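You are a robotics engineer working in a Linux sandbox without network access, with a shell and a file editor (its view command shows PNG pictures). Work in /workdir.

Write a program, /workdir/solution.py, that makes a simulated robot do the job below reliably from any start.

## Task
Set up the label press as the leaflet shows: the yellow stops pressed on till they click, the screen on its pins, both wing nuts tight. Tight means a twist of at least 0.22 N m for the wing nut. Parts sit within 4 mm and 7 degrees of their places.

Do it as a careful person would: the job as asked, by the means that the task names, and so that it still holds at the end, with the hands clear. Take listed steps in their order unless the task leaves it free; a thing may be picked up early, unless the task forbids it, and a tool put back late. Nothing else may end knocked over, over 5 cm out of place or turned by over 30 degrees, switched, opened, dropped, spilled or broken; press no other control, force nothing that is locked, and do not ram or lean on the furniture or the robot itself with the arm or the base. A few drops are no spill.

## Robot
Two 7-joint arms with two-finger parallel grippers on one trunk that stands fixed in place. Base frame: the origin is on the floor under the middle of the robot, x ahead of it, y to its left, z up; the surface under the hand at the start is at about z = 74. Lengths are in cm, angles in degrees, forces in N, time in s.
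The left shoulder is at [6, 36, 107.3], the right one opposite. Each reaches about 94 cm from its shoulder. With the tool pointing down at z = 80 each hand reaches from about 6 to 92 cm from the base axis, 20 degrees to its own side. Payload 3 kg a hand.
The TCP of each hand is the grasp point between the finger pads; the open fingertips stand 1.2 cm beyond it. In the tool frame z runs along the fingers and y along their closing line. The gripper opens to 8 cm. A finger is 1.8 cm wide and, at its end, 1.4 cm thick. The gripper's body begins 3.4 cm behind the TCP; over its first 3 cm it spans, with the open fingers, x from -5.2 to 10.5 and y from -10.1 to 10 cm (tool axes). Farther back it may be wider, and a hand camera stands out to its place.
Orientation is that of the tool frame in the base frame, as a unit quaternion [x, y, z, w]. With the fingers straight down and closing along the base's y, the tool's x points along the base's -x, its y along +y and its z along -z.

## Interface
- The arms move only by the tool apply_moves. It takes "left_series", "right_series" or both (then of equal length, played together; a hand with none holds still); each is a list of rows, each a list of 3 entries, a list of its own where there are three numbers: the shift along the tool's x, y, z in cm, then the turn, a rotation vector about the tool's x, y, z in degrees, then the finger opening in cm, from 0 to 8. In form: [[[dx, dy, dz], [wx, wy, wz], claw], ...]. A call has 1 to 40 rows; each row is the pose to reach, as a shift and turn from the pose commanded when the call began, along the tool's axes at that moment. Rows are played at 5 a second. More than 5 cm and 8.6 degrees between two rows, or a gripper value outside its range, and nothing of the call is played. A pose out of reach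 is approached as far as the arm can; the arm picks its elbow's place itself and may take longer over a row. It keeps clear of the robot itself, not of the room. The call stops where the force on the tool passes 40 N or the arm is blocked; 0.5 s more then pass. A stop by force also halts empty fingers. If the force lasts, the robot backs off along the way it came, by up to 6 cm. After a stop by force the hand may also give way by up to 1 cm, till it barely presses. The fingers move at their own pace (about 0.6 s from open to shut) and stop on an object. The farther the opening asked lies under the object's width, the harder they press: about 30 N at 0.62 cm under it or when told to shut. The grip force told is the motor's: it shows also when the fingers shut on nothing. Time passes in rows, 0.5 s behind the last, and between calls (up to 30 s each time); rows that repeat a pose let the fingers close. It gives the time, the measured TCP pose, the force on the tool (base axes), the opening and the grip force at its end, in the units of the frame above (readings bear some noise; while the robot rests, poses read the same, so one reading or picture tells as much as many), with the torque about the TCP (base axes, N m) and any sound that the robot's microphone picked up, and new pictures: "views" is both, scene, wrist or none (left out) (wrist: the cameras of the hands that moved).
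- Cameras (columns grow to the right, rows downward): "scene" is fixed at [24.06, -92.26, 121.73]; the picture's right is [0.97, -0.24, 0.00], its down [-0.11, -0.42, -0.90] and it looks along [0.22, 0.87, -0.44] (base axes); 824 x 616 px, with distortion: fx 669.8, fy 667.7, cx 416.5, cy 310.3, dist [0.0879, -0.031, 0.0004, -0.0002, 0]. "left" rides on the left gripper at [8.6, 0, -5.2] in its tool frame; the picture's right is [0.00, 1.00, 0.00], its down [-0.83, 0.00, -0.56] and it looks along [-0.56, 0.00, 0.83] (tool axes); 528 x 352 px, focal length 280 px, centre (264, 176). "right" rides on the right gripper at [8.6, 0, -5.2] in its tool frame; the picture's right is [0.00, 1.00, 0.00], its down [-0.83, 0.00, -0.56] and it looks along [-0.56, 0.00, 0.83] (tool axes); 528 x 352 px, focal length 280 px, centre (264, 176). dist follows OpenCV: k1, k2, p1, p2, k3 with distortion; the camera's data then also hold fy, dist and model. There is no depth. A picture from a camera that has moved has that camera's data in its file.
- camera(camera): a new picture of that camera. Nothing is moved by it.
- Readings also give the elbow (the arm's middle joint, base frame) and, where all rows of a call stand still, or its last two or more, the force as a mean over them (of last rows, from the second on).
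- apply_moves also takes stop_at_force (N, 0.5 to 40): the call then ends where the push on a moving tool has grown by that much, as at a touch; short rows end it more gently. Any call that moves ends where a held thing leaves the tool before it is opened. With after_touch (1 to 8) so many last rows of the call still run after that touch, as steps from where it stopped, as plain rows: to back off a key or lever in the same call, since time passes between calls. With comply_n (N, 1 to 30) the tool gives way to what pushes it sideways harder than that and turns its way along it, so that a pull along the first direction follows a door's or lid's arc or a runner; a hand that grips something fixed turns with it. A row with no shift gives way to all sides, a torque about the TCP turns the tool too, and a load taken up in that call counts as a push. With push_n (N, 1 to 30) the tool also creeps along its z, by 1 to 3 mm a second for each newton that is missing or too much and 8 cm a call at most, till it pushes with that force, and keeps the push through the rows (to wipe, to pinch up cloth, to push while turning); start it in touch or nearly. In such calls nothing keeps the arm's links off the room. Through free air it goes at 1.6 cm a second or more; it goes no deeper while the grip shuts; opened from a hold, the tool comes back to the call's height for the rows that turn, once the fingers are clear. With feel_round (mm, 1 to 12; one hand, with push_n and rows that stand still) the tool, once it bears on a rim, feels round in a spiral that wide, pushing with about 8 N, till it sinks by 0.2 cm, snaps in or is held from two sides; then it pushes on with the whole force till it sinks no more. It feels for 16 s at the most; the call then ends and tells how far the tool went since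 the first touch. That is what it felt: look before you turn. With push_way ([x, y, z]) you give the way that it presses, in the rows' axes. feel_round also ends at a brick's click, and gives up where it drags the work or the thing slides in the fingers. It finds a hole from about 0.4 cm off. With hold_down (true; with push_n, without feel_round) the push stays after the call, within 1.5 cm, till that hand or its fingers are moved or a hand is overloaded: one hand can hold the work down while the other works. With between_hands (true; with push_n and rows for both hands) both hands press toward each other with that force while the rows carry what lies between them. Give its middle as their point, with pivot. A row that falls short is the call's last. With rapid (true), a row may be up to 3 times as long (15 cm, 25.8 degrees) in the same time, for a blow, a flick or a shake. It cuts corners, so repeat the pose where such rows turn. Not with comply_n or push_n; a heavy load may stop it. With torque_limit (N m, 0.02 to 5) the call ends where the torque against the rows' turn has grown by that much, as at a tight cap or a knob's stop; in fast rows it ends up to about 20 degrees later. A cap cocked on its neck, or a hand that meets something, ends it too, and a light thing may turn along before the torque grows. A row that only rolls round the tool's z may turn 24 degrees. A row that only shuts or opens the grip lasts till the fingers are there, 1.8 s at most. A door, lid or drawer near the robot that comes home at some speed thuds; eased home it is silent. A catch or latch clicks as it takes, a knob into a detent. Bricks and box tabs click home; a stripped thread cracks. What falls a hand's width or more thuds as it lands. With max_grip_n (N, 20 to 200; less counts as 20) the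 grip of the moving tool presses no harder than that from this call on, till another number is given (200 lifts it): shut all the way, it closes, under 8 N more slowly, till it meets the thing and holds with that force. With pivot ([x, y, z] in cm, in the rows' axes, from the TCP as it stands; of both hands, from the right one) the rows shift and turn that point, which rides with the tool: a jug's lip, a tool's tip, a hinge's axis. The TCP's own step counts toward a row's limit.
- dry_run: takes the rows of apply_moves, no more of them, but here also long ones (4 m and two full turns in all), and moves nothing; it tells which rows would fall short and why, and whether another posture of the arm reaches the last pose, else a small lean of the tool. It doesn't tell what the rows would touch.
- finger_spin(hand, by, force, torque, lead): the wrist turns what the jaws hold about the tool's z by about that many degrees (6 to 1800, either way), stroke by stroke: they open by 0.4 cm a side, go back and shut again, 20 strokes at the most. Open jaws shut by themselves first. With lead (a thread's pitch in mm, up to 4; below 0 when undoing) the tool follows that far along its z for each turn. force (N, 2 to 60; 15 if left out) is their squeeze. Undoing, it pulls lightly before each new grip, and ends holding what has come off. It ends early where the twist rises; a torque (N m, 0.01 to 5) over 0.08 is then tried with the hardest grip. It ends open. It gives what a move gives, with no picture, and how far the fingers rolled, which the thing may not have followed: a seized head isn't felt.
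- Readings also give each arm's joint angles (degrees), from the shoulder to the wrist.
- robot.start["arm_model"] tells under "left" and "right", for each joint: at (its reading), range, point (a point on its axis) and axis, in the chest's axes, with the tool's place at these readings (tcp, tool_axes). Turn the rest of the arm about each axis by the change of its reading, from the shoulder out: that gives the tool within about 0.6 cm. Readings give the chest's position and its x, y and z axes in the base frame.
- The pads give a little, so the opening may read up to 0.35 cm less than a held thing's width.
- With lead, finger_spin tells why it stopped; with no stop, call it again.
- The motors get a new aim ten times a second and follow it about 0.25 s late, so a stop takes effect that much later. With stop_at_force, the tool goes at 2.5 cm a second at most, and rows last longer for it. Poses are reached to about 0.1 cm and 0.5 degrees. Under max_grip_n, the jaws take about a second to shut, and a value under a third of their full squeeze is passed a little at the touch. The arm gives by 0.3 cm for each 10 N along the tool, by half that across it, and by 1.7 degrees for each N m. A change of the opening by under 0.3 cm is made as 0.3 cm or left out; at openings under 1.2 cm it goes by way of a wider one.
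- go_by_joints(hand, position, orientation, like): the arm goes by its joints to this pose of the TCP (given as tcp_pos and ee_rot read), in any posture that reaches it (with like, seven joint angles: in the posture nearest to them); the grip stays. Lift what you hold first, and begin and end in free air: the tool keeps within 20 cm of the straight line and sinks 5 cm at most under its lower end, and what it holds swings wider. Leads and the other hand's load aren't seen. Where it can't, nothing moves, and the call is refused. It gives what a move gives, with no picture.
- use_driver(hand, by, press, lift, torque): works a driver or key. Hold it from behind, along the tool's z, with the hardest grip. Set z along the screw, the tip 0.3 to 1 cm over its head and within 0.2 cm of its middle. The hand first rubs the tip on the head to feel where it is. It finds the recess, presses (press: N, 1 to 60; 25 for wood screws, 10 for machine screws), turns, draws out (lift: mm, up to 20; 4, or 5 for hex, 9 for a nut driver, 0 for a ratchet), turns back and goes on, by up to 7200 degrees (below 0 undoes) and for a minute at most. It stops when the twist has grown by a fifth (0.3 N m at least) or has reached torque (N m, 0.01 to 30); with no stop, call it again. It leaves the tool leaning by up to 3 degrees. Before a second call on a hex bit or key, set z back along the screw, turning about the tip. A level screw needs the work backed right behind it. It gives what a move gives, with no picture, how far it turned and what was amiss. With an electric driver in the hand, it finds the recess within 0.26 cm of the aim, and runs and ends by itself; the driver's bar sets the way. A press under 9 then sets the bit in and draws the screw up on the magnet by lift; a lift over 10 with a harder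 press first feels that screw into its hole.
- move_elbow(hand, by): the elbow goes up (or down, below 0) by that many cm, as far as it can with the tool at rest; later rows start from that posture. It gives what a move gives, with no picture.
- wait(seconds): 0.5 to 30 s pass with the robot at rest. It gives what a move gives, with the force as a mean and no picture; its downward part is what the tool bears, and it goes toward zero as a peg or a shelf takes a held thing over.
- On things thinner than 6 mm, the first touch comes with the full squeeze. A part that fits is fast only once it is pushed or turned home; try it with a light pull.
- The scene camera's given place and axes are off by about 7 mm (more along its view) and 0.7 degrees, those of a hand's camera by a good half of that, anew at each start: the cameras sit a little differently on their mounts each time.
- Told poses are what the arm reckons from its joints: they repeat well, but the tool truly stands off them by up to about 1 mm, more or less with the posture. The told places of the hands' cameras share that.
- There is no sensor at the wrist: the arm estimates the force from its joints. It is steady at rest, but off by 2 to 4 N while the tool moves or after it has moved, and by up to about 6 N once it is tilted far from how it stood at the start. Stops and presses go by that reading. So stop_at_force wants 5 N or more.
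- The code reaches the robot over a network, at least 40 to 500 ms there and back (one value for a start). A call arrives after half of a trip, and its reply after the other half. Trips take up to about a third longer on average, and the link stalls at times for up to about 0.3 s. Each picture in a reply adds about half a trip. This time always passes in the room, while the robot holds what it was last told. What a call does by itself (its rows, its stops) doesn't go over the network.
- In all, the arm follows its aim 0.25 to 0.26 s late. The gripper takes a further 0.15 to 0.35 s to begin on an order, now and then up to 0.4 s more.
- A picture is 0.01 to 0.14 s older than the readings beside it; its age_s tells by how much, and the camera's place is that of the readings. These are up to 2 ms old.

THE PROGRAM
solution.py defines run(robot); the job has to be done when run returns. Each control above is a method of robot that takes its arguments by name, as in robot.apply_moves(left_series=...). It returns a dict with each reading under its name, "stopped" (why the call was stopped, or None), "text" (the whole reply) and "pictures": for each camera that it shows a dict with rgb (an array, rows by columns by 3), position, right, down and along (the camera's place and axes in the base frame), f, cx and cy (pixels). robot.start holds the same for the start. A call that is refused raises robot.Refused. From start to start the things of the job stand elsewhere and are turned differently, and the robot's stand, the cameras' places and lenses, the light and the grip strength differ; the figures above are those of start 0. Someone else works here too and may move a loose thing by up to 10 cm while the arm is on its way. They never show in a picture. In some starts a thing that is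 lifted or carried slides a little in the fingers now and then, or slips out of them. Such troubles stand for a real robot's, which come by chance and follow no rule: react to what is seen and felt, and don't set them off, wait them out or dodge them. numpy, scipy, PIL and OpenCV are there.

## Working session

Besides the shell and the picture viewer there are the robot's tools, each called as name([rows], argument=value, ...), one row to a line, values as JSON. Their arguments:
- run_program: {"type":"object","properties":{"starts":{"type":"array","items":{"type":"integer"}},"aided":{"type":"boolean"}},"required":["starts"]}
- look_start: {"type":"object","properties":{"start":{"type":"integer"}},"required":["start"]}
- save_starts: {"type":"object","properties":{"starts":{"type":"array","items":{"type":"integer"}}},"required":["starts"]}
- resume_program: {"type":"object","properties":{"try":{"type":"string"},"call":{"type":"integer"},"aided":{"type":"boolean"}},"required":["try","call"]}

Start 0 reads:
t: 0.0
left_tcp_pos: [61.11, 32.2, 102.54]
left_ee_rot: [-0.001, 1.0, 0.0, -0.001]
left_ft_force: [0.0, 0.0, 0.0]
left_ft_torque: [0.0, 0.0, 0.0]
left_finger_gap: 8.01
left_gripper_force: 0.0
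left_joint angles: [5.5, 3.6, -1.5, 121.1, 0.1, 55.3, 3.9]
left_elbow: [16.19, 35.2, 138.3]
right_tcp_pos: [59.66, -19.76, 110.6]
right_ee_rot: [-0.001, 1.0, 0.0, 0.0]
right_ft_force: [0.0, 0.0, 0.0]
right_ft_torque: [0.0, 0.0, 0.0]
right_finger_gap: 8.01
right_gripper_force: 0.1
right_joint angles: [12.4, 0.8, 4.4, 112.3, -0.1, 66.9, 16.8]
right_elbow: [14.28, -33.5, 138.79]
chest position: [-0.01, -0.01, 107.28]
chest axes: [[1.0, 0.0004, 0.0], [-0.0004, 1.0, 0.0], [0.0, 0.0, 1.0]]
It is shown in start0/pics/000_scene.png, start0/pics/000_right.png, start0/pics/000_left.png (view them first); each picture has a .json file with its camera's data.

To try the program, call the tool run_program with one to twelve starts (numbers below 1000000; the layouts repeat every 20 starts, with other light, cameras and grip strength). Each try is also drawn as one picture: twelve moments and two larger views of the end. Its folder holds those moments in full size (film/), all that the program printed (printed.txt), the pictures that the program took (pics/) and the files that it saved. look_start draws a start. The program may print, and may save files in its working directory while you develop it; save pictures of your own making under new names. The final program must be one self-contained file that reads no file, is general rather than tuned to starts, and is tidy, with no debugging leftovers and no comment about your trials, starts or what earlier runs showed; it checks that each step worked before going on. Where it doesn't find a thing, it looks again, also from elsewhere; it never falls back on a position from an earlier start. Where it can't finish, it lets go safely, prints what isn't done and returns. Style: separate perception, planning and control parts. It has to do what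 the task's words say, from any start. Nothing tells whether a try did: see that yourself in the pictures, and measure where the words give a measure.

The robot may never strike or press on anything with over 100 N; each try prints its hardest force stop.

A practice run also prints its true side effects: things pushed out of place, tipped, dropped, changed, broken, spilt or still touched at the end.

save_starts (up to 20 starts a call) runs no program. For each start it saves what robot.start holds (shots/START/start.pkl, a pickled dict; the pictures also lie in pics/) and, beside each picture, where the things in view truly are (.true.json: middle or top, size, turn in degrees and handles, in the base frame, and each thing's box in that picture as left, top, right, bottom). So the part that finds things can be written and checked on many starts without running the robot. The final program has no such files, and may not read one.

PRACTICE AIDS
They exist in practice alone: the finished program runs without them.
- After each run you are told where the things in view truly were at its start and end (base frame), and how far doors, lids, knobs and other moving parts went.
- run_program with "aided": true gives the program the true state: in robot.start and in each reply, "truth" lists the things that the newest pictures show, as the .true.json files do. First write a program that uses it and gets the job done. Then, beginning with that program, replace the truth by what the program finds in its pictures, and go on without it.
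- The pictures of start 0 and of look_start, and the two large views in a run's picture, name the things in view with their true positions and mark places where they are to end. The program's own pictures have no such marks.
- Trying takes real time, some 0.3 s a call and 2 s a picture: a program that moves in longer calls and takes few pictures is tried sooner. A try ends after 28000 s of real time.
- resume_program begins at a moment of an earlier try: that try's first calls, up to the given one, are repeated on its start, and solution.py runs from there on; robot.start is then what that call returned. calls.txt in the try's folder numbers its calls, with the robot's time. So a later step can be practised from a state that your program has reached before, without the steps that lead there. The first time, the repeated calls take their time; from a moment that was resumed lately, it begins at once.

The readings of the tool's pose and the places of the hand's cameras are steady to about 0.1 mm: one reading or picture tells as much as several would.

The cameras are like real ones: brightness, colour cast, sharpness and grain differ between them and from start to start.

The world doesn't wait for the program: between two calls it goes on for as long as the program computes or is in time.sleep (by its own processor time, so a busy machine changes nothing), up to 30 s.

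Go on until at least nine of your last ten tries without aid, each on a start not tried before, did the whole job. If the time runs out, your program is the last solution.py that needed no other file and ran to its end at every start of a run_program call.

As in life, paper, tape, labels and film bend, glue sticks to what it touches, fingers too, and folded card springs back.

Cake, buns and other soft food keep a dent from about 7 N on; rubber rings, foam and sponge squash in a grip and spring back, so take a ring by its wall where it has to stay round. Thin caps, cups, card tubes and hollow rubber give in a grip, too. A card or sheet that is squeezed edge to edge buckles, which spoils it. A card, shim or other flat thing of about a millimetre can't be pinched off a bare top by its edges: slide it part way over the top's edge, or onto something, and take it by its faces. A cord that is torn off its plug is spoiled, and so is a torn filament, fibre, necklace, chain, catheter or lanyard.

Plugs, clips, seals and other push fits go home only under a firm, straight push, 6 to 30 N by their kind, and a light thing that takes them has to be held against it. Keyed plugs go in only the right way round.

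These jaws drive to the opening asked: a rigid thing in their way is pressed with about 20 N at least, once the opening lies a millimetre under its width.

```bash
cd /workdir; ls -laR . | head -50; for f in start0/pics/*.json; do echo $f; cat $f; echo; done; nproc; free -g; python3 -c "import cv2, scipy, numpy; print(cv2.__version__, scipy.__version__, numpy.__version__)"
```

```text
.:
total 16
drwxr-xr-x  4 agent agent 4096 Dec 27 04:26 .
drwxr-xr-x 22 root  root  4096 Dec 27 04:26 ..
drwxr-xr-x  2 agent agent 4096 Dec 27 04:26 pics
drwxr-xr-x  3 agent agent 4096 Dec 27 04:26 start0

./pics:
total 8
drwxr-xr-x 2 agent agent 4096 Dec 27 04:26 .
drwxr-xr-x 4 agent agent 4096 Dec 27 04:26 ..

./start0:
total 12
drwxr-xr-x 3 agent agent 4096 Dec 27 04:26 .
drwxr-xr-x 4 agent agent 4096 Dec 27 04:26 ..
drwxr-xr-x 2 agent agent 4096 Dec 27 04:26 pics

./start0/pics:
total 1188
drwxr-xr-x 2 agent agent   4096 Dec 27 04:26 .
drwxr-xr-x 3 agent agent   4096 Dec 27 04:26 ..
-rw-r--r-- 1 agent agent    192 Jan  1  1970 000_left.json
-rw-r--r-- 1 agent agent 283081 Jan  1  1970 000_left.png
-rw-r--r-- 1 agent agent    190 Jan  1  1970 000_right.json
-rw-r--r-- 1 agent agent 265196 Jan  1  1970 000_right.png
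-rw-r--r-- 1 agent agent    274 Jan  1  1970 000_scene.json
-rw-r--r-- 1 agent agent 640266 Jan  1  1970 000_scene.png
start0/pics/000_left.json
{"position": [52.49, 32.22, 107.8], "right": [-0.0011, 1.0, 0.0011], "down": [0.8264, 0.0002, 0.5632], "along": [0.5632, 0.0015, -0.8264], "f": 279.6, "cx": 264.0, "cy": 176.0, "age_s": 0.103}
start0/pics/000_right.json
{"position": [50.87, -19.7, 115.83], "right": [-0.0013, 1.0, 0.0011], "down": [0.826, 0.0004, 0.5638], "along": [0.5638, 0.0016, -0.826], "f": 279.6, "cx": 264.0, "cy": 176.0, "age_s": 0.08}
start0/pics/000_scene.json
{"position": [24.06, -92.26, 121.73], "right": [0.9698, -0.2439, 0.0], "down": [-0.1061, -0.422, -0.9004], "along": [0.2196, 0.8732, -0.4351], "f": 669.8, "cx": 416.5, "cy": 310.3, "fy": 667.7, "dist": [0.0879, -0.031, 0.0004, -0.0002, 0], "model": "radial", "age_s": 0.093}
2
               total        used        free      shared  buff/cache   available
Mem:               3           0           3           0           0           3
Swap:              0           0           0
4.12.0 1.16.1 2.3.5
```

View /workdir/start0/pics/000_scene.png

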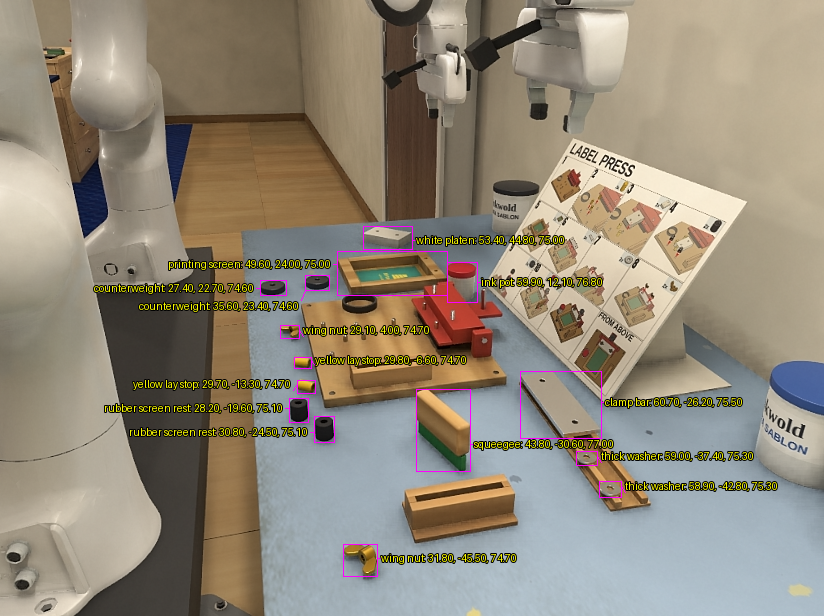

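View /workdir/start0/pics/000_right.png

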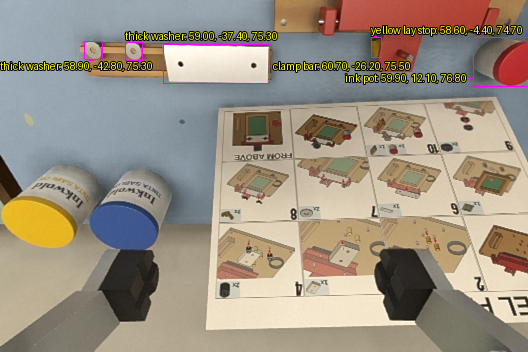

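View /workdir/start0/pics/000_left.png

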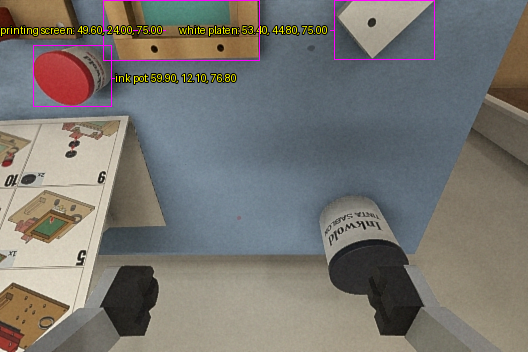

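save_starts(starts=[0,1,2,3,4,5,6,7,8,9,10,11,12,13,14,15,16,17,18,19])

```text
shots/0: start.pkl, pics/000_scene.true.json, pics/000_right.true.json, pics/000_left.true.json
shots/1: start.pkl, pics/000_scene.true.json, pics/000_right.true.json, pics/000_left.true.json
shots/2: start.pkl, pics/000_scene.true.json, pics/000_right.true.json, pics/000_left.true.json
shots/3: start.pkl, pics/000_scene.true.json, pics/000_right.true.json, pics/000_left.true.json
shots/4: start.pkl, pics/000_scene.true.json, pics/000_right.true.json, pics/000_left.true.json
shots/5: start.pkl, pics/000_scene.true.json, pics/000_right.true.json, pics/000_left.true.json
shots/6: start.pkl, pics/000_scene.true.json, pics/000_right.true.json, pics/000_left.true.json
shots/7: start.pkl, pics/000_scene.true.json, pics/000_right.true.json, pics/000_left.true.json
shots/8: start.pkl, pics/000_scene.true.json, pics/000_right.true.json, pics/000_left.true.json
shots/9: start.pkl, pics/000_scene.true.json, pics/000_right.true.json, pics/000_left.true.json
shots/10: start.pkl, pics/000_scene.true.json, pics/000_right.true.json, pics/000_left.true.json
shots/11: start.pkl, pics/000_scene.true.json, pics/000_right.true.json, pics/000_left.true.json
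shots/12: start.pkl, pics/000_scene.true.json, pics/000_right.true.json, pics/000_left.true.json
shots/13: start.pkl, pics/000_scene.true.json, pics/000_right.true.json, pics/000_left.true.json
shots/14: start.pkl, pics/000_scene.true.json, pics/000_right.true.json, pics/000_left.true.json
shots/15: start.pkl, pics/000_scene.true.json, pics/000_right.true.json, pics/000_left.true.json
shots/16: start.pkl, pics/000_scene.true.json, pics/000_right.true.json, pics/000_left.true.json
shots/17: start.pkl, pics/000_scene.true.json, pics/000_right.true.json, pics/000_left.true.json
shots/18: start.pkl, pics/000_scene.true.json, pics/000_right.true.json, pics/000_left.true.json
shots/19: start.pkl, pics/000_scene.true.json, pics/000_right.true.json, pics/000_left.true.json
```

look_start(start=1)

```text
t: 0.0
left_tcp_pos: [53.36, 15.83, 108.94]
left_ee_rot: [-0.001, 1.0, -0.001, 0.0]
left_ft_force: [0.0, 0.0, 0.0]
left_ft_torque: [0.0, 0.0, 0.0]
left_finger_gap: 8.0
left_gripper_force: 0.1
left_joint angles: [17.9, -6.4, 4.9, 123.3, 0.7, 63.1, 22.6]
left_elbow: [10.22, 33.9, 139.6]
right_tcp_pos: [60.46, -28.49, 105.51]
right_ee_rot: [0.0, 1.0, 0.0, 0.0]
right_ft_force: [0.0, 0.0, 0.0]
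right_ft_torque: [0.0, 0.0, 0.0]
right_finger_gap: 8.0
right_gripper_force: 0.0
right_joint angles: [5.4, 1.2, 2.5, 119.4, -0.1, 59.3, 7.9]
right_elbow: [14.89, -34.8, 138.71]
chest position: [-0.01, -0.0, 107.31]
chest axes: [[1.0, 0.0, 0.0], [0.0, 1.0, 0.0], [0.0, 0.0, 1.0]]
pictures: runs/002_start1/pics/000_scene.png, runs/002_start1/pics/000_right.png, runs/002_start1/pics/000_left.png
```

```bash
cd /workdir; ls shots/0 shots/0/pics; cat shots/0/pics/000_scene.true.json; echo; python3 -c "
import pickle
d=pickle.load(open('shots/0/start.pkl','rb'))
for k,v in d.items():
    if k=='pictures':
        for c,p in v.items(): print(c,{a:(b if a!='rgb' else b.shape) for a,b in p.items()})
    else: print(k,repr(v))
"; pip list 2>/dev/null
```

```text
shots/0:
pics
start.pkl

shots/0/pics:
000_left.json
000_left.png
000_left.true.json
000_right.json
000_right.png
000_right.true.json
000_scene.json
000_scene.png
000_scene.true.json
{"time_s": 0.0, "things": [{"name": "white platen", "centre": [53.4, 44.8, 75.0], "size": [5.8, 9.0, 2.0], "yaw": 48.0, "tilt": 0, "foot_top_z": [74.0, 76.0], "box": [363, 226, 412, 249]}, {"name": "rubber screen rest", "centre": [28.2, -19.6, 75.1], "size": [2.2, 2.1, 2.3], "yaw": 96.0, "tilt": 0, "foot_top_z": [74.0, 76.3], "box": [289, 398, 308, 422]}, {"name": "rubber screen rest", "centre": [30.8, -24.5, 75.1], "size": [2.2, 2.1, 2.3], "yaw": -11.0, "tilt": 0, "foot_top_z": [74.0, 76.3], "box": [314, 416, 334, 442]}, {"name": "printing screen", "centre": [49.6, 24.0, 75.0], "size": [15.0, 18.0, 2.0], "yaw": -89.0, "tilt": 0, "foot_top_z": [74.0, 76.0], "box": [337, 251, 447, 295]}, {"name": "clamp bar", "centre": [60.7, -26.2, 75.5], "size": [14.0, 4.8, 0.6], "yaw": -91.0, "tilt": 0, "foot_top_z": [75.2, 75.8], "box": [520, 371, 601, 438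]}, {"name": "thick washer", "centre": [59.0, -37.4, 75.3], "size": [2.2, 2.1, 0.2], "yaw": -91.0, "tilt": 0, "foot_top_z": [75.2, 75.4], "box": [576, 451, 597, 465]}, {"name": "counterweight", "centre": [35.6, 23.4, 74.6], "size": [4.4, 4.4, 1.2], "yaw": -146.0, "tilt": 0, "foot_top_z": [74.0, 75.2], "box": [305, 275, 329, 290]}, {"name": "thick washer", "centre": [58.9, -42.8, 75.3], "size": [2.2, 2.1, 0.2], "yaw": -91.0, "tilt": 0, "foot_top_z": [75.2, 75.4], "box": [599, 481, 621, 497]}, {"name": "counterweight", "centre": [27.4, 22.7, 74.6], "size": [4.4, 4.4, 1.2], "yaw": -141.0, "tilt": 0, "foot_top_z": [74.0, 75.2], "box": [260, 280, 286, 295]}, {"name": "squeegee", "centre": [43.8, -30.6, 77.0], "size": [1.8, 9.0, 6.1], "yaw": 18.0, "tilt": 0, "foot_top_z": [74.0, 80.1], "box": [416, 389, 470, 471]}, {"name": "ink pot", "centre": [59.9, 12.1, 76.8], "size": [5.2, 5.2, 5.7], "yaw": -179.0, "tilt": 0, "foot_top_z": [74.0, 79.7], "box": [447, 262, 477, 302]}, {"name": "yellow lay stop", "centre": [58.6, -4.4, 74.7], "size": [1.4, 1.3, 2.2], "yaw": -72.0, "tilt": 90, "foot_top_z": [74.0, 75.3]}, {"name": "yellow lay stop", "centre": [29.7, -13.3, 74.7], "size": [1.4, 1.3, 2.2], "yaw": -126.0, "tilt": 90, "foot_top_z": [74.0, 75.3], "box": [297, 380, 315, 393]}, {"name": "yellow lay stop", "centre": [29.8, -6.6, 74.7], "size": [1.4, 1.3, 2.2], "yaw": 64.0, "tilt": 90, "foot_top_z": [74.0, 75.3], "box": [294, 357, 311, 368]}, {"name": "wing nut", "centre": [29.1, 4.0, 74.7], "size": [4.0, 1.5, 2.1], "yaw": -63.0, "tilt": 90, "foot_top_z": [74.0, 75.5], "box": [280, 325, 299, 338]}, {"name": "wing nut", "centre": [31.8, -45.5, 74.7], "size": [4.0, 1.5, 2.1], "yaw": -65.0, "tilt": 90, "foot_top_z": [74.0, 75.5], "box": [343, 544, 377, 576]}]}
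stopped None
text 't: 0.0\nleft_tcp_pos: [61.11, 32.2, 102.54]\nleft_ee_rot: [-0.001, 1.0, 0.0, -0.001]\nleft_ft_force: [0.0, 0.0, 0.0]\nleft_ft_torque: [0.0, 0.0, 0.0]\nleft_finger_gap: 8.01\nleft_gripper_force: 0.0\nleft_joint angles: [5.5, 3.6, -1.5, 121.1, 0.1, 55.3, 3.9]\nleft_elbow: [16.19, 35.2, 138.3]\nright_tcp_pos: [59.66, -19.76, 110.6]\nright_ee_rot: [-0.001, 1.0, 0.0, 0.0]\nright_ft_force: [0.0, 0.0, 0.0]\nright_ft_torque: [0.0, 0.0, 0.0]\nright_finger_gap: 8.01\nright_gripper_force: 0.1\nright_joint angles: [12.4, 0.8, 4.4, 112.3, -0.1, 66.9, 16.8]\nright_elbow: [14.28, -33.5, 138.79]\nchest position: [-0.01, -0.01, 107.28]\nchest axes: [[1.0, 0.0004, 0.0], [-0.0004, 1.0, 0.0], [0.0, 0.0, 1.0]]'
t 0.0
left_tcp_pos [61.11, 32.2, 102.54]
left_ee_rot [-0.001, 1.0, 0.0, -0.001]
left_ft_force [0.0, 0.0, 0.0]
left_ft_torque [0.0, 0.0, 0.0]
left_finger_gap 8.01
left_gripper_force 0.0
left_joint angles [5.5, 3.6, -1.5, 121.1, 0.1, 55.3, 3.9]
left_elbow [16.19, 35.2, 138.3]
right_tcp_pos [59.66, -19.76, 110.6]
right_ee_rot [-0.001, 1.0, 0.0, 0.0]
right_ft_force [0.0, 0.0, 0.0]
right_ft_torque [0.0, 0.0, 0.0]
right_finger_gap 8.01
right_gripper_force 0.1
right_joint angles [12.4, 0.8, 4.4, 112.3, -0.1, 66.9, 16.8]
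right_elbow [14.28, -33.5, 138.79]
chest position [-0.01, -0.01, 107.28]
chest axes [[1.0, 0.0004, 0.0], [-0.0004, 1.0, 0.0], [0.0, 0.0, 1.0]]
scene {'position': array([ 24.06, -92.26, 121.73]), 'right': array([ 0.9698, -0.2439,  0.    ]), 'down': array([-0.1061, -0.422 , -0.9004]), 'along': array([ 0.2196,  0.8732, -0.4351]), 'f': 669.8, 'cx': 416.5, 'cy': 310.3, 'fy': 667.7, 'dist': array([ 0.0879, -0.031 ,  0.0004, -0.0002,  0.    ]), 'model': 'radial', 'age_s': 0.093, 'rgb': (616, 824, 3)}
right {'position': array([ 50.87, -19.7 , 115.83]), 'right': array([-0.0013,  1.    ,  0.0011]), 'down': array([8.260e-01, 4.000e-04, 5.638e-01]), 'along': array([ 0.5638,  0.0016, -0.826 ]), 'f': 279.6, 'cx': 264.0, 'cy': 176.0, 'age_s': 0.08, 'rgb': (352, 528, 3)}
left {'position': array([ 52.49,  32.22, 107.8 ]), 'right': array([-0.0011,  1.    ,  0.0011]), 'down': array([8.264e-01, 2.000e-04, 5.632e-01]), 'along': array([ 0.5632,  0.0015, -0.8264]), 'f': 279.6, 'cx': 264.0, 'cy': 176.0, 'age_s': 0.103, 'rgb': (352, 528, 3)}
arm_model {'left': {'at': [5.47, 3.6, -1.52, 121.13, 0.12, 55.34, 3.94], 'range': [[-164.0, 164.0], [-99.0, 99.0], [-164.0, 164.0], [6.0, 174.0], [-164.0, 164.0], [-33.0, 179.0], [-209.0, 119.0]], 'point': [[6.0, 36.0, 0.0], [6.0, 36.0, 0.0], [7.97, 35.81, 31.54], [16.19, 35.24, 31.02], [52.36, 32.76, 15.93], [52.36, 32.76, 15.93], [61.13, 32.17, 5.22]], 'axis': [[0.0, 0.0, -1.0], [0.0954, 0.9954, 0.0], [-0.0624, 0.006, -0.998], [0.0691, 0.9976, 0.0017], [-0.8201, 0.0558, 0.5696], [0.0679, 0.9977, 0.0], [0.001, 0.0, 1.0]], 'slides': [False, False, False, False, False, False, False], 'tcp': [61.12, 32.17, -4.78], 'tool_axes': [[-1.0, -0.0008, 0.001], [-0.0008, 1.0, 0.0001], [-0.001, 0.0, -1.0]]}, 'right': {'at': [12.44, 0.8, 4.42, 112.32, -0.08, 66.89, 16.84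], 'range': [[-164.0, 164.0], [-99.0, 99.0], [-164.0, 164.0], [6.0, 174.0], [-164.0, 164.0], [-33.0, 179.0], [-209.0, 119.0]], 'point': [[6.0, -36.0, 0.0], [6.0, -36.0, 0.0], [6.43, -35.9, 31.6], [14.33, -33.51, 31.48], [51.22, -22.32, 23.99], [51.22, -22.32, 23.99], [59.64, -19.77, 13.29]], 'axis': [[0.0, 0.0, 1.0], [-0.2154, 0.9765, 0.0], [0.0137, 0.003, 0.9999], [-0.29, 0.957, 0.0011], [0.8801, 0.2671, -0.3926], [-0.2905, 0.9569, -0.0001], [-0.0001, -0.0002, -1.0]], 'slides': [False, False, False, False, False, False, False], 'tcp': [59.64, -19.77, 3.29], 'tool_axes': [[-1.0, -0.0008, 0.0001], [-0.0008, 1.0, -0.0002], [-0.0001, -0.0002, -1.0]]}}
```

View /workdir/runs/002_start1/pics/000_scene.png

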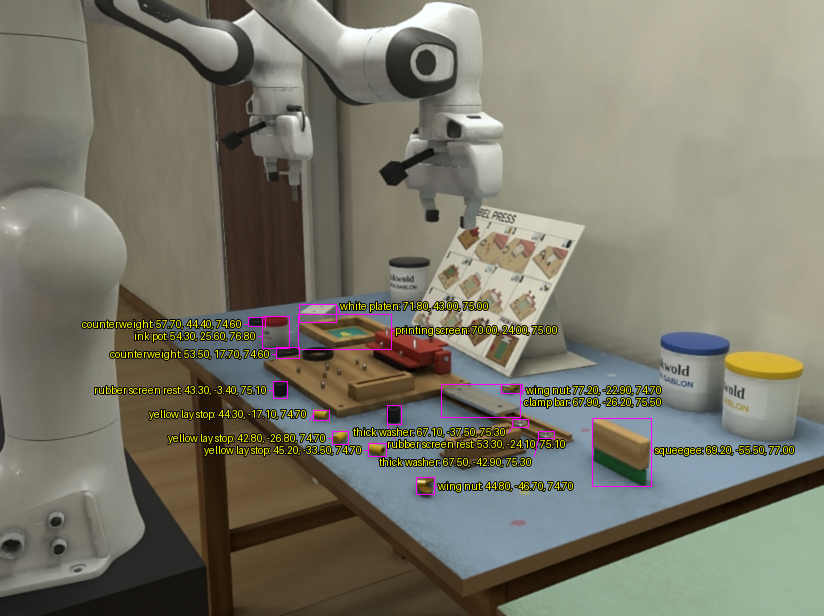

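```bash
cd /workdir; cat > /tmp/a.py <<'E'
import json,pickle,cv2,numpy as np
ims=[]
for s in range(20):
    d=pickle.load(open(f'shots/{s}/start.pkl','rb'))
    th={}
    for c in ['scene','left','right']:
        for t in json.load(open(f'shots/{s}/pics/000_{c}.true.json'))['things']:
            th[(t['name'],tuple(t['centre']))]=t
    print('==',s,d['left_tcp_pos'],d['right_tcp_pos'],d['pictures']['scene']['position'],d['chest position'])
    print('   '+'; '.join(f"{t['name'].split()[-1]} {t['centre']} y{t['yaw']:.0f} t{t['tilt']}" for k,t in sorted(th.items())))
    ims.append(d['pictures']['scene']['rgb'][:,:,::-1])
for k in range(0,20,4):
    cv2.imwrite(f'/tmp/m{k//4}.jpg',np.vstack([np.hstack(ims[k:k+2]),np.hstack(ims[k+2:k+4])]))
E
python3 /tmp/a.py
```

```text
== 0 [61.11, 32.2, 102.54] [59.66, -19.76, 110.6] [ 24.06 -92.26 121.73] [-0.01, -0.01, 107.28]
   bar [60.7, -26.2, 75.5] y-91 t0; counterweight [27.4, 22.7, 74.6] y-141 t0; counterweight [35.6, 23.4, 74.6] y-146 t0; pot [59.9, 12.1, 76.8] y-179 t0; screen [49.6, 24.0, 75.0] y-89 t0; rest [28.2, -19.6, 75.1] y96 t0; rest [30.8, -24.5, 75.1] y-11 t0; squeegee [43.8, -30.6, 77.0] y18 t0; washer [58.9, -42.8, 75.3] y-91 t0; washer [59.0, -37.4, 75.3] y-91 t0; platen [53.4, 44.8, 75.0] y48 t0; nut [29.1, 4.0, 74.7] y-63 t90; nut [31.8, -45.5, 74.7] y-65 t90; stop [29.7, -13.3, 74.7] y-126 t90; stop [29.8, -6.6, 74.7] y64 t90; stop [58.6, -4.4, 74.7] y-72 t90
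== 1 [53.36, 15.83, 108.94] [60.46, -28.49, 105.51] [  -5.93 -128.09  119.54] [-0.01, -0.0, 107.31]
   bar [67.9, -26.2, 75.5] y-86 t0; counterweight [53.5, 17.7, 74.6] y-113 t0; counterweight [57.7, 44.4, 74.6] y-177 t0; pot [54.3, 25.6, 76.8] y-98 t0; screen [70.0, 24.0, 75.0] y-1 t0; rest [43.3, -3.4, 75.1] y-133 t0; rest [53.3, -24.1, 75.1] y-176 t0; squeegee [69.2, -55.5, 77.0] y178 t0; washer [67.1, -37.5, 75.3] y-86 t0; washer [67.5, -42.9, 75.3] y-86 t0; platen [71.8, 43.0, 75.0] y-44 t0; nut [44.8, -46.7, 74.7] y53 t90; nut [77.2, -22.9, 74.7] y178 t90; stop [42.8, -26.8, 74.7] y-58 t90; stop [44.3, -17.1, 74.7] y33 t90; stop [45.2, -33.5, 74.7] y-156 t90
== 2 [58.87, 3.9, 109.39] [56.58, -34.81, 109.15] [  1.59 -96.83 126.28] [-0.02, -0.01, 107.29]
   bar [64.2, -38.4, 75.5] y-89 t0; counterweight [39.1, 2.4, 74.6] y121 t0; counterweight [39.6, 11.9, 74.6] y47 t0; pot [47.8, 26.3, 76.8] y-168 t0; screen [64.6, 19.7, 75.0] y-86 t0; rest [39.3, -12.1, 75.1] y-94 t0; rest [59.0, -63.2, 75.1] y-57 t0; squeegee [43.7, -48.0, 77.0] y104 t0; washer [62.8, -49.7, 75.3] y-89 t0; washer [62.9, -55.1, 75.3] y-89 t0; platen [57.4, 39.9, 75.0] y-66 t0; nut [39.6, -54.7, 74.7] y46 t90; nut [46.3, -57.9, 74.7] y177 t90; stop [37.6, -29.1, 74.7] y-61 t90; stop [53.2, -30.5, 74.7] y-170 t90; stop [65.1, -60.9, 74.7] y158 t90
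== 3 [62.67, 17.46, 100.09] [47.47, -24.44, 104.97] [ 25.22 -95.87 131.16] [-0.0, -0.01, 107.3]
   bar [56.1, -28.8, 75.5] y-87 t0; counterweight [23.7, -0.5, 74.6] y-142 t0; counterweight [60.8, 15.6, 74.6] y121 t0; pot [64.9, 37.3, 76.8] y-29 t0; screen [40.8, 27.5, 75.0] y-85 t0; rest [28.7, -8.0, 75.1] y35 t0; rest [59.0, -5.6, 75.1] y146 t0; squeegee [64.6, -35.1, 77.0] y12 t0; washer [55.2, -40.0, 75.3] y-87 t0; washer [55.4, -45.4, 75.3] y-87 t0; platen [34.4, 42.4, 75.0] y-106 t0; nut [29.8, -14.6, 74.7] y-24 t90; nut [30.2, 9.5, 74.7] y-109 t90; stop [39.2, -28.4, 74.7] y-151 t90; stop [46.7, -24.9, 74.7] y28 t90; stop [62.9, -50.4, 74.7] y-33 t90
== 4 [55.49, 17.01, 107.47] [53.24, -34.11, 103.9] [   4.51 -130.53  148.12] [-0.01, 0.0, 107.28]
   bar [53.9, -35.9, 75.5] y-86 t0; counterweight [28.5, -1.9, 74.6] y91 t0; counterweight [35.8, 17.2, 74.6] y-72 t0; pot [34.3, 31.5, 76.8] y-161 t0; screen [49.6, 15.3, 75.0] y-89 t0; rest [29.5, -29.1, 75.1] y131 t0; rest [63.2, -41.5, 75.1] y-12 t0; squeegee [59.7, -57.7, 74.9] y85 t90; washer [53.2, -47.2, 75.3] y-86 t0; washer [53.6, -52.6, 75.3] y-86 t0; platen [53.5, 39.3, 75.0] y152 t0; nut [29.2, -21.5, 74.7] y-98 t90; nut [45.3, -25.0, 74.7] y-49 t90; stop [36.3, -53.4, 74.7] y69 t90; stop [58.1, -19.1, 74.7] y-74 t90; stop [63.8, -36.8, 74.7] y113 t90
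== 5 [50.62, 33.73, 105.36] [50.44, -9.57, 103.52] [ 11.75 -78.7  129.17] [-0.01, -0.0, 107.3]
   bar [52.2, -25.8, 75.5] y-91 t0; counterweight [29.7, 18.8, 74.6] y178 t0; counterweight [44.5, 57.2, 74.6] y134 t0; pot [36.1, 44.5, 76.8] y-142 t0; screen [47.3, 27.3, 75.0] y102 t0; rest [36.5, -17.0, 75.1] y-140 t0; rest [59.3, -38.1, 75.1] y58 t0; squeegee [71.8, -21.5, 77.0] y-144 t0; washer [50.4, -42.4, 75.3] y-91 t0; washer [50.5, -37.0, 75.3] y-91 t0; platen [68.9, 47.1, 75.0] y-132 t0; nut [59.5, -6.5, 74.7] y-54 t90; nut [59.9, -20.9, 74.7] y11 t90; stop [32.5, -14.7, 74.7] y178 t90; stop [37.4, -28.2, 74.7] y76 t90; stop [46.7, -27.5, 74.7] y40 t90
== 6 [56.03, 27.91, 109.39] [57.18, -15.1, 107.39] [ 22.06 -92.75 120.32] [0.01, 0.01, 107.31]
   bar [72.2, -20.9, 75.5] y-79 t0; counterweight [43.0, 17.0, 74.6] y141 t0; counterweight [49.1, 30.4, 74.6] y-104 t0; pot [44.7, 43.4, 76.8] y168 t0; screen [63.6, 36.0, 75.0] y-13 t0; rest [48.4, -34.0, 75.1] y174 t0; rest [63.7, -13.1, 75.1] y111 t0; squeegee [58.6, -44.2, 77.0] y36 t0; washer [72.8, -32.1, 75.3] y-79 t0; washer [73.8, -37.4, 75.3] y-79 t0; platen [79.9, 53.8, 75.0] y-79 t0; nut [48.1, -38.0, 74.7] y1 t90; nut [62.9, -19.6, 74.7] y97 t90; stop [47.2, -15.1, 74.7] y16 t90; stop [52.6, -18.6, 74.7] y14 t90; stop [55.1, -13.6, 74.7] y45 t90
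== 7 [60.29, 34.84, 106.31] [50.37, -23.57, 101.2] [ 28.23  98.76 113.41] [0.01, -0.0, 107.29]
   bar [62.5, -24.8, 75.5] y-91 t0; counterweight [41.9, 25.4, 74.6] y168 t0; counterweight [46.1, 47.1, 74.6] y-133 t0; pot [34.7, 40.9, 76.8] y-83 t0; screen [56.9, 29.5, 75.0] y-74 t0; rest [46.8, -26.2, 75.1] y-105 t0; rest [73.3, -20.2, 75.1] y46 t0; squeegee [59.9, -49.6, 77.0] y-174 t0; washer [60.8, -41.4, 75.3] y-91 t0; washer [60.9, -36.0, 75.3] y-91 t0; platen [71.7, 46.3, 75.0] y-40 t0; nut [33.0, 10.1, 74.7] y80 t90; nut [35.1, -26.2, 74.7] y-8 t90; stop [38.6, -42.0, 74.7] y-90 t90; stop [39.7, -15.3, 74.7] y37 t90; stop [53.8, -45.5, 74.7] y84 t90
== 8 [60.1, 26.67, 100.05] [59.08, -22.49, 100.61] [  14.09 -123.21  137.3 ] [0.01, -0.0, 107.32]
   bar [64.0, -23.1, 75.5] y-95 t0; counterweight [38.7, -3.8, 74.6] y-30 t0; counterweight [71.4, 27.6, 74.6] y131 t0; pot [56.3, 54.7, 76.8] y-138 t0; screen [54.3, 30.3, 75.0] y58 t0; rest [66.0, -49.7, 75.1] y14 t0; rest [72.0, -17.9, 75.1] y66 t0; squeegee [40.0, -40.2, 77.0] y137 t0; washer [60.9, -39.5, 75.3] y-95 t0; washer [61.4, -34.1, 75.3] y-95 t0; platen [79.1, 45.6, 75.0] y74 t0; nut [39.1, 5.3, 74.7] y59 t90; nut [40.7, -12.7, 74.7] y100 t90; stop [40.9, -17.8, 74.7] y-20 t90; stop [44.4, -17.6, 74.7] y-3 t90; stop [83.7, -26.0, 74.7] y-70 t90
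== 9 [61.54, 13.86, 107.48] [56.37, -32.05, 109.3] [ -10.74 -173.01  159.77] [-0.01, -0.01, 107.31]
   bar [77.7, -41.8, 75.5] y-95 t0; counterweight [41.2, -4.8, 74.6] y0 t0; counterweight [48.8, 15.2, 74.6] y69 t0; pot [53.3, 33.7, 76.8] y170 t0; screen [67.9, 14.9, 75.0] y4 t0; rest [49.9, -30.2, 75.1] y30 t0; rest [51.2, -36.0, 75.1] y122 t0; squeegee [41.7, -23.9, 77.0] y12 t0; washer [74.8, -58.2, 75.3] y-95 t0; washer [75.3, -52.8, 75.3] y-95 t0; platen [66.4, 36.2, 75.0] y-113 t0; nut [42.9, -13.2, 74.7] y149 t90; nut [62.4, -40.1, 74.7] y118 t90; stop [57.2, -60.9, 74.7] y-29 t90; stop [69.1, -61.0, 74.7] y-84 t90; stop [76.0, -67.5, 74.7] y-87 t90
== 10 [55.82, 19.17, 100.11] [57.59, -34.7, 106.46] [  9.94 -91.08 107.68] [0.01, 0.0, 107.29]
   bar [56.5, -27.4, 75.5] y-88 t0; counterweight [28.1, -4.5, 74.6] y122 t0; counterweight [28.6, 14.9, 74.6] y0 t0; pot [38.5, 35.9, 76.8] y-89 t0; screen [54.7, 26.8, 75.0] y-79 t0; rest [39.4, -24.5, 75.1] y129 t0; rest [46.1, -22.4, 75.1] y-178 t0; squeegee [72.5, -27.5, 77.0] y172 t0; washer [55.3, -38.6, 75.3] y-88 t0; washer [55.4, -44.0, 75.3] y-88 t0; platen [59.1, 42.8, 75.0] y9 t0; nut [36.8, -19.7, 74.7] y-7 t90; nut [48.7, -28.4, 74.7] y-140 t90; stop [27.9, -38.5, 74.7] y-33 t90; stop [35.9, -32.5, 74.7] y-70 t90; stop [70.0, -19.6, 74.7] y-29 t90
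== 11 [64.75, 11.12, 108.62] [58.29, -34.14, 100.79] [ -2.92 -87.55 131.69] [0.01, -0.01, 107.31]
   bar [62.8, -34.3, 75.5] y-90 t0; counterweight [37.5, 3.3, 74.6] y-33 t0; counterweight [38.3, 14.1, 74.6] y-39 t0; pot [36.5, 30.0, 76.8] y-14 t0; screen [57.8, 19.6, 75.0] y43 t0; rest [45.0, -33.9, 75.1] y-49 t0; rest [70.3, -32.3, 75.1] y-152 t0; squeegee [50.9, -55.0, 77.0] y110 t0; washer [61.1, -50.9, 75.3] y-90 t0; washer [61.2, -45.5, 75.3] y-90 t0; platen [53.3, 45.4, 75.0] y55 t0; nut [51.2, -27.1, 74.7] y141 t90; nut [70.7, -55.2, 74.7] y35 t90; stop [36.4, -4.0, 74.7] y161 t90; stop [43.6, -24.5, 74.7] y103 t90; stop [73.1, -37.0, 74.7] y-16 t90
== 12 [43.01, 28.53, 106.98] [50.27, -19.31, 99.97] [ 34.03  97.76 134.21] [-0.01, -0.01, 107.3]
   bar [84.3, -25.4, 75.5] y-95 t0; counterweight [48.3, 15.7, 74.6] y116 t0; counterweight [52.6, 33.9, 74.6] y-139 t0; pot [55.3, 52.3, 76.8] y-10 t0; screen [68.8, 28.7, 75.0] y-69 t0; rest [49.9, -6.9, 75.1] y-50 t0; rest [70.1, -21.7, 75.1] y-30 t0; squeegee [50.7, -39.0, 77.0] y-115 t0; washer [81.4, -41.8, 75.3] y-95 t0; washer [81.9, -36.4, 75.3] y-95 t0; platen [67.2, 46.4, 75.0] y125 t0; nut [49.6, -27.3, 74.7] y10 t90; nut [58.9, -23.1, 74.7] y1 t90; stop [50.0, 0.3, 74.7] y-135 t90; stop [59.0, -17.1, 74.7] y121 t90; stop [80.4, -14.3, 74.7] y156 t90
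== 13 [68.6, 4.14, 101.8] [49.07, -37.03, 110.7] [  35.69 -109.36  109.71] [-0.01, 0.01, 107.3]
   bar [65.4, -36.5, 75.5] y-89 t0; counterweight [38.8, 1.3, 74.6] y-66 t0; counterweight [49.8, 8.2, 74.6] y-142 t0; pot [45.5, 21.4, 76.8] y-107 t0; screen [65.4, 17.0, 75.0] y-96 t0; rest [51.7, -43.9, 75.1] y24 t0; rest [71.8, -8.9, 75.1] y178 t0; squeegee [42.3, -50.8, 74.9] y-36 t90; washer [64.0, -47.7, 75.3] y-89 t0; washer [64.1, -53.1, 75.3] y-89 t0; platen [66.3, 36.1, 75.0] y91 t0; nut [39.2, -9.5, 74.7] y-47 t90; nut [54.6, -37.8, 74.7] y-63 t90; stop [37.1, -46.9, 74.7] y-135 t90; stop [39.3, -23.2, 74.7] y180 t90; stop [48.9, -60.3, 74.7] y-157 t90
== 14 [40.8, 4.65, 105.39] [40.24, -36.42, 101.26] [  33.56 -145.76  131.26] [0.02, -0.01, 107.3]
   bar [63.4, -37.1, 75.5] y-94 t0; counterweight [40.3, 25.6, 74.6] y149 t0; counterweight [58.1, 33.7, 74.6] y118 t0; pot [47.7, 14.1, 76.8] y37 t0; screen [70.7, 15.0, 75.0] y-103 t0; rest [70.4, -17.0, 75.1] y-162 t0; rest [71.0, -34.4, 75.1] y149 t0; squeegee [45.2, -62.4, 77.0] y-122 t0; washer [60.6, -53.5, 75.3] y-94 t0; washer [61.0, -48.1, 75.3] y-94 t0; platen [68.3, 32.6, 75.0] y-176 t0; nut [47.6, -44.4, 74.7] y22 t90; nut [59.3, -59.0, 74.7] y-174 t90; stop [35.3, -41.3, 74.7] y133 t90; stop [40.6, -53.9, 74.7] y149 t90; stop [77.1, -44.6, 74.7] y137 t90
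== 15 [59.17, 28.73, 107.28] [61.7, -18.82, 104.31] [  9.68 -92.56 112.4 ] [-0.0, 0.0, 107.32]
   bar [58.6, -29.8, 75.5] y-76 t0; counterweight [39.7, 25.7, 74.6] y75 t0; counterweight [45.9, 51.9, 74.6] y82 t0; pot [36.3, 37.9, 76.8] y92 t0; screen [57.9, 28.8, 75.0] y-97 t0; rest [32.5, -13.6, 75.1] y-32 t0; rest [64.4, -8.4, 75.1] y10 t0; squeegee [66.8, -44.9, 75.7] y-166 t96; washer [59.9, -41.1, 75.3] y-76 t0; washer [61.2, -46.3, 75.3] y-76 t0; platen [63.8, 51.4, 75.0] y168 t0; nut [42.4, -15.3, 74.7] y154 t90; nut [49.5, -20.5, 74.7] y17 t90; stop [31.3, 6.7, 74.7] y51 t90; stop [43.6, -23.0, 74.7] y-135 t90; stop [63.1, -12.1, 74.7] y-104 t90
== 16 [68.31, 14.45, 104.37] [52.3, -23.97, 109.73] [ 10.83 -99.46 115.09] [-0.01, -0.0, 107.3]
   bar [65.0, -34.5, 75.5] y-90 t0; counterweight [39.0, 43.8, 74.6] y-63 t0; counterweight [39.2, 3.6, 74.6] y90 t0; pot [46.1, 12.4, 76.8] y-122 t0; screen [69.4, 23.2, 75.0] y7 t0; rest [56.3, -35.1, 75.1] y-143 t0; rest [64.4, -58.2, 75.1] y-53 t0; squeegee [74.8, -33.2, 77.0] y41 t0; washer [63.5, -51.1, 75.3] y-90 t0; washer [63.5, -45.7, 75.3] y-90 t0; platen [49.1, 23.4, 75.0] y122 t0; nut [38.6, -19.6, 74.7] y-21 t90; nut [49.8, -25.3, 74.7] y62 t90; stop [41.3, -28.1, 74.7] y-66 t90; stop [42.2, -47.5, 74.7] y-176 t90; stop [70.9, -20.4, 74.7] y72 t90
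== 17 [64.98, 18.82, 102.56] [64.26, -24.85, 101.82] [  24.83 -101.55  126.83] [-0.0, 0.01, 107.3]
   bar [58.8, -30.2, 75.5] y-90 t0; counterweight [34.6, 17.3, 74.6] y-28 t0; counterweight [39.4, 26.2, 74.6] y119 t0; pot [69.5, 35.5, 76.8] y-108 t0; screen [57.5, 20.5, 75.0] y88 t0; rest [44.1, -21.5, 75.1] y-96 t0; rest [69.1, -28.8, 75.1] y91 t0; squeegee [32.9, -47.6, 77.0] y-168 t0; washer [57.3, -41.4, 75.3] y-90 t0; washer [57.4, -46.8, 75.3] y-90 t0; platen [47.9, 37.1, 75.0] y-113 t0; nut [35.4, -30.2, 74.7] y162 t90; nut [43.9, -26.1, 74.7] y-28 t90; stop [35.3, -20.2, 74.7] y-38 t90; stop [35.7, -9.6, 74.7] y-4 t90; stop [72.9, -49.6, 74.7] y33 t90
== 18 [64.01, 25.13, 106.89] [66.87, -19.91, 105.12] [ 16.28  98.22 111.87] [-0.0, -0.0, 107.28]
   bar [58.1, -27.2, 75.5] y-83 t0; counterweight [37.7, 23.6, 74.6] y-123 t0; counterweight [41.9, -19.9, 74.6] y-89 t0; pot [37.9, 31.9, 76.8] y166 t0; leaflet [83.2, -7.6, 87.3] y-93 t0; screen [61.7, 27.1, 75.0] y73 t0; rest [32.4, -7.5, 75.1] y-17 t0; rest [66.1, -36.7, 75.1] y-57 t0; squeegee [34.4, -31.8, 77.0] y123 t0; washer [57.9, -38.5, 75.3] y-83 t0; washer [58.5, -43.8, 75.3] y-83 t0; platen [39.4, 47.9, 75.0] y-162 t0; nut [32.7, -14.9, 74.7] y-128 t90; nut [34.5, 7.2, 74.7] y-170 t90; stop [51.5, -28.8, 74.7] y10 t90; stop [57.7, -16.0, 74.7] y-37 t90
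== 19 [62.77, 3.41, 108.68] [48.93, -38.96, 106.1] [ -2.82 107.51 138.42] [0.01, -0.02, 107.3]
   bar [75.6, -39.7, 75.5] y-104 t0; counterweight [43.4, 5.8, 74.6] y54 t0; counterweight [69.2, -2.0, 74.6] y-70 t0; pot [49.8, 31.7, 76.8] y172 t0; screen [63.9, 18.4, 75.0] y-87 t0; rest [37.0, -49.0, 75.1] y32 t0; rest [52.2, -34.5, 75.1] y159 t0; squeegee [61.5, -63.3, 77.0] y118 t0; washer [70.0, -55.4, 75.3] y-104 t0; washer [71.4, -50.2, 75.3] y-104 t0; platen [60.0, 36.8, 75.0] y146 t0; nut [39.8, -18.4, 74.7] y-137 t90; nut [47.0, -42.8, 74.7] y-65 t90; stop [36.8, -24.6, 74.7] y-150 t90; stop [43.1, -63.6, 74.7] y32 t90; stop [58.7, -32.7, 74.7] y-6 t90
```

View /tmp/m0.jpg

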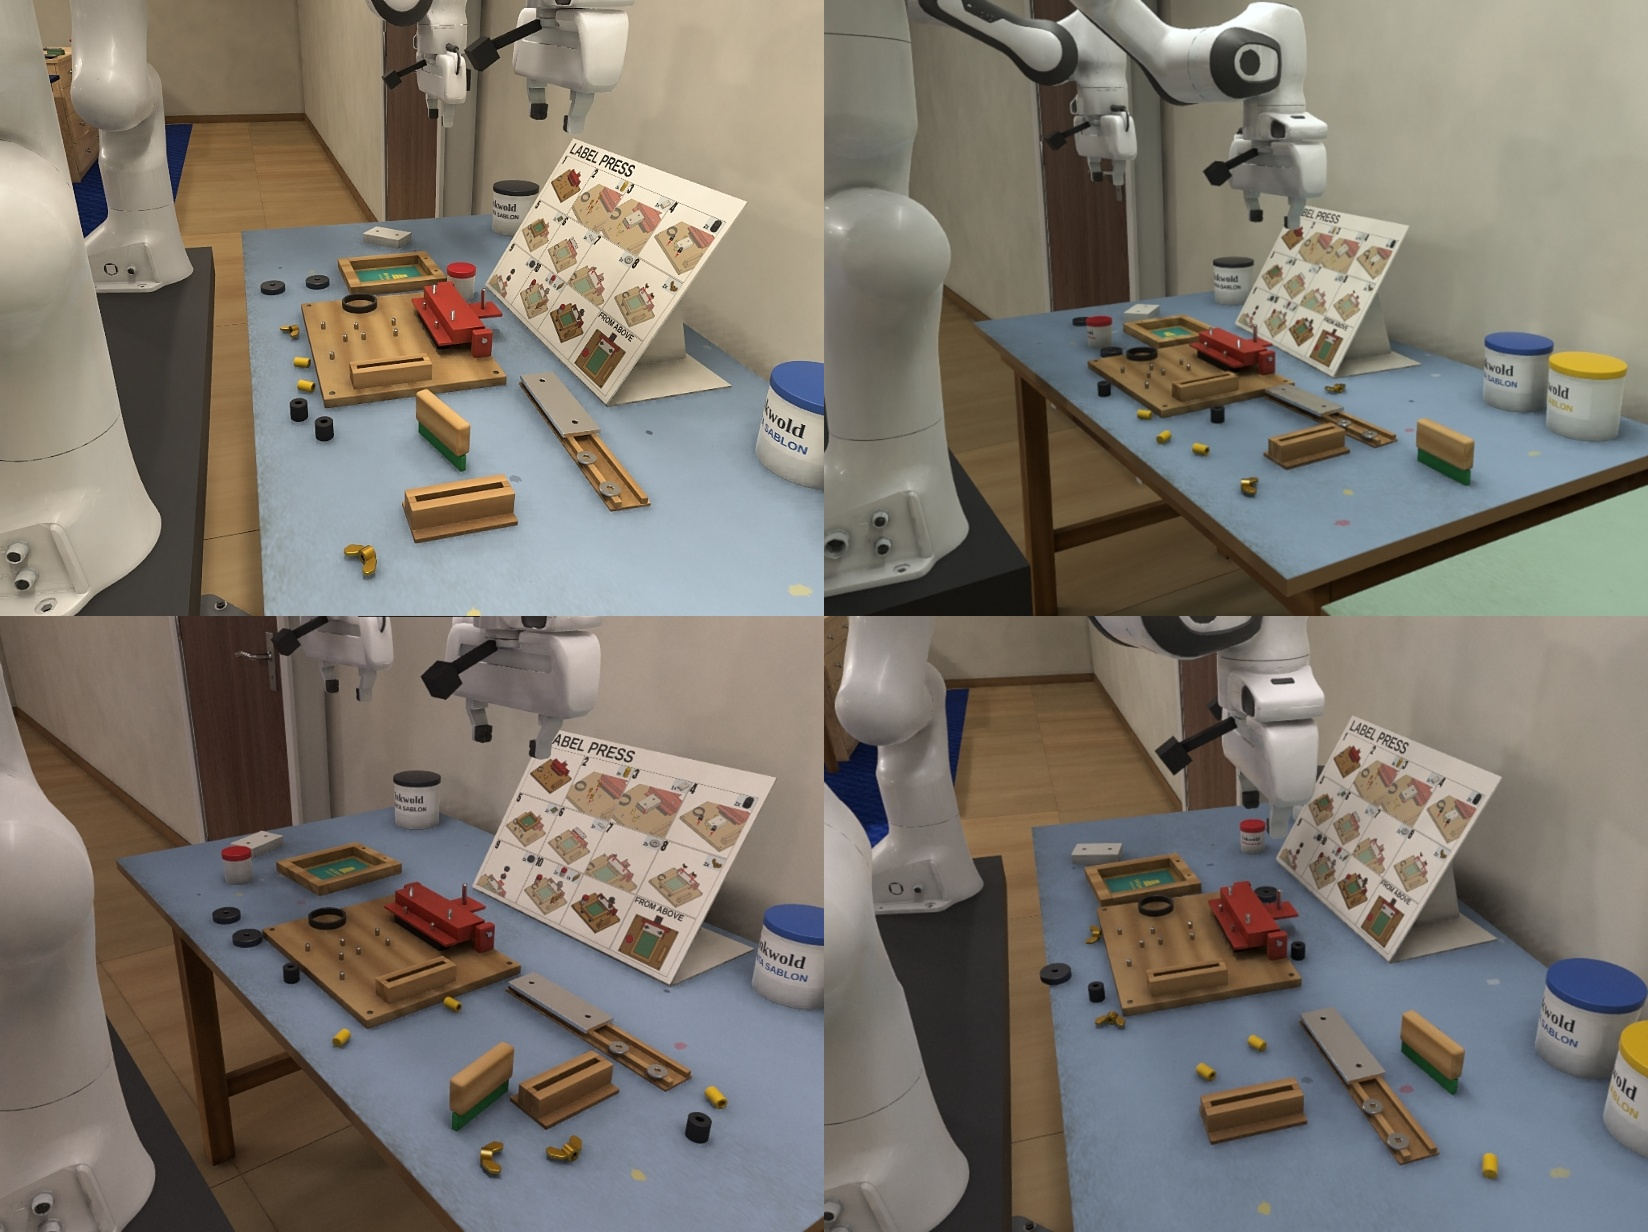

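```bash
mkdir -p /workdir/dev; cd /workdir; cat > dev/explore_lib.py <<'E'
import numpy as np, pickle, os, sys
from scipy.spatial.transform import Rotation as Rot
DOWN=np.diag([-1.,1.,-1.])
def rz(a): return Rot.from_euler('z',a,degrees=True).as_matrix()
def ry(a): return Rot.from_euler('y',a,degrees=True).as_matrix()
def rx(a): return Rot.from_euler('x',a,degrees=True).as_matrix()
CAMP=np.array([8.6,0,-5.2]); CAMA=np.array([-0.5635,0,0.8261])
class Arm:
    def __init__(s,robot,side):
        s.r=robot; s.side=side; s.take(robot.start); s.grip=s.gap; s.cp=s.p.copy(); s.cR=s.R.copy()
    def take(s,d):
        s.d=d
        if s.side+'_tcp_pos' in d:
            s.p=np.array(d[s.side+'_tcp_pos'],float); s.R=Rot.from_quat(d[s.side+'_ee_rot']).as_matrix(); s.gap=d[s.side+'_finger_gap']
            s.f=np.array(d[s.side+'_ft_force']); s.q=d[s.side+'_joint angles']
    def go(s,p=None,R=None,grip=None,step=4.,ang=8.,hold=0,**kw):
        p=s.cp if p is None else np.array(p,float); R=s.cR if R is None else R
        if grip is not None: s.grip=grip
        dp=s.cR.T@(p-s.cp); w=Rot.from_matrix(s.cR.T@R).as_rotvec(degrees=True)
        n=max(1,int(np.ceil(max(np.linalg.norm(dp)/step,np.linalg.norm(w)/ang))))
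        rows=[[list(dp*k/n),list(w*k/n),min(8,s.grip)] for k in range(1,n+1)]
        rows+=[rows[-1]]*hold
        d=s.r.apply_moves(**{s.side+'_series':rows},**kw); s.take(d)
        if d['stopped']: print('STOP',d['stopped']); s.cp=s.p.copy(); s.cR=s.R.copy()
        else: s.cp=p.copy(); s.cR=R.copy()
        return d
    def look(s,target,dist,yaw=0,pitch=0,roll=0):
        R=rz(yaw)@ry(-pitch)@rx(roll)@DOWN
        p=np.array(target)-dist*(R@CAMA)-R@CAMP
        return s.go(p,R,views='wrist',hold=1)
E
cat > solution.py <<'E'
import sys,os
sys.path.insert(0,'/workdir/dev')
def run(robot):
    print(os.getcwd(), os.listdir('.'), os.path.exists('/workdir/dev'))
    from explore_lib import Arm,np
    R=Arm(robot,'right'); L=Arm(robot,'left')
    L.go([45,45,105])
    o=np.array([64.9,-26.7,74]); up=np.array([20.4,0,24.4])
    for v in (0.75,0.45,0.2):
        for y in (6,19,31):
            t=o+up*v+[0,y,0]
            d=R.look(t,16,0,12)
            print(d['text'])
    d=R.look(o+up*0.5+[0,19,0],32,0,12)
E

```

```text
(no output)
```

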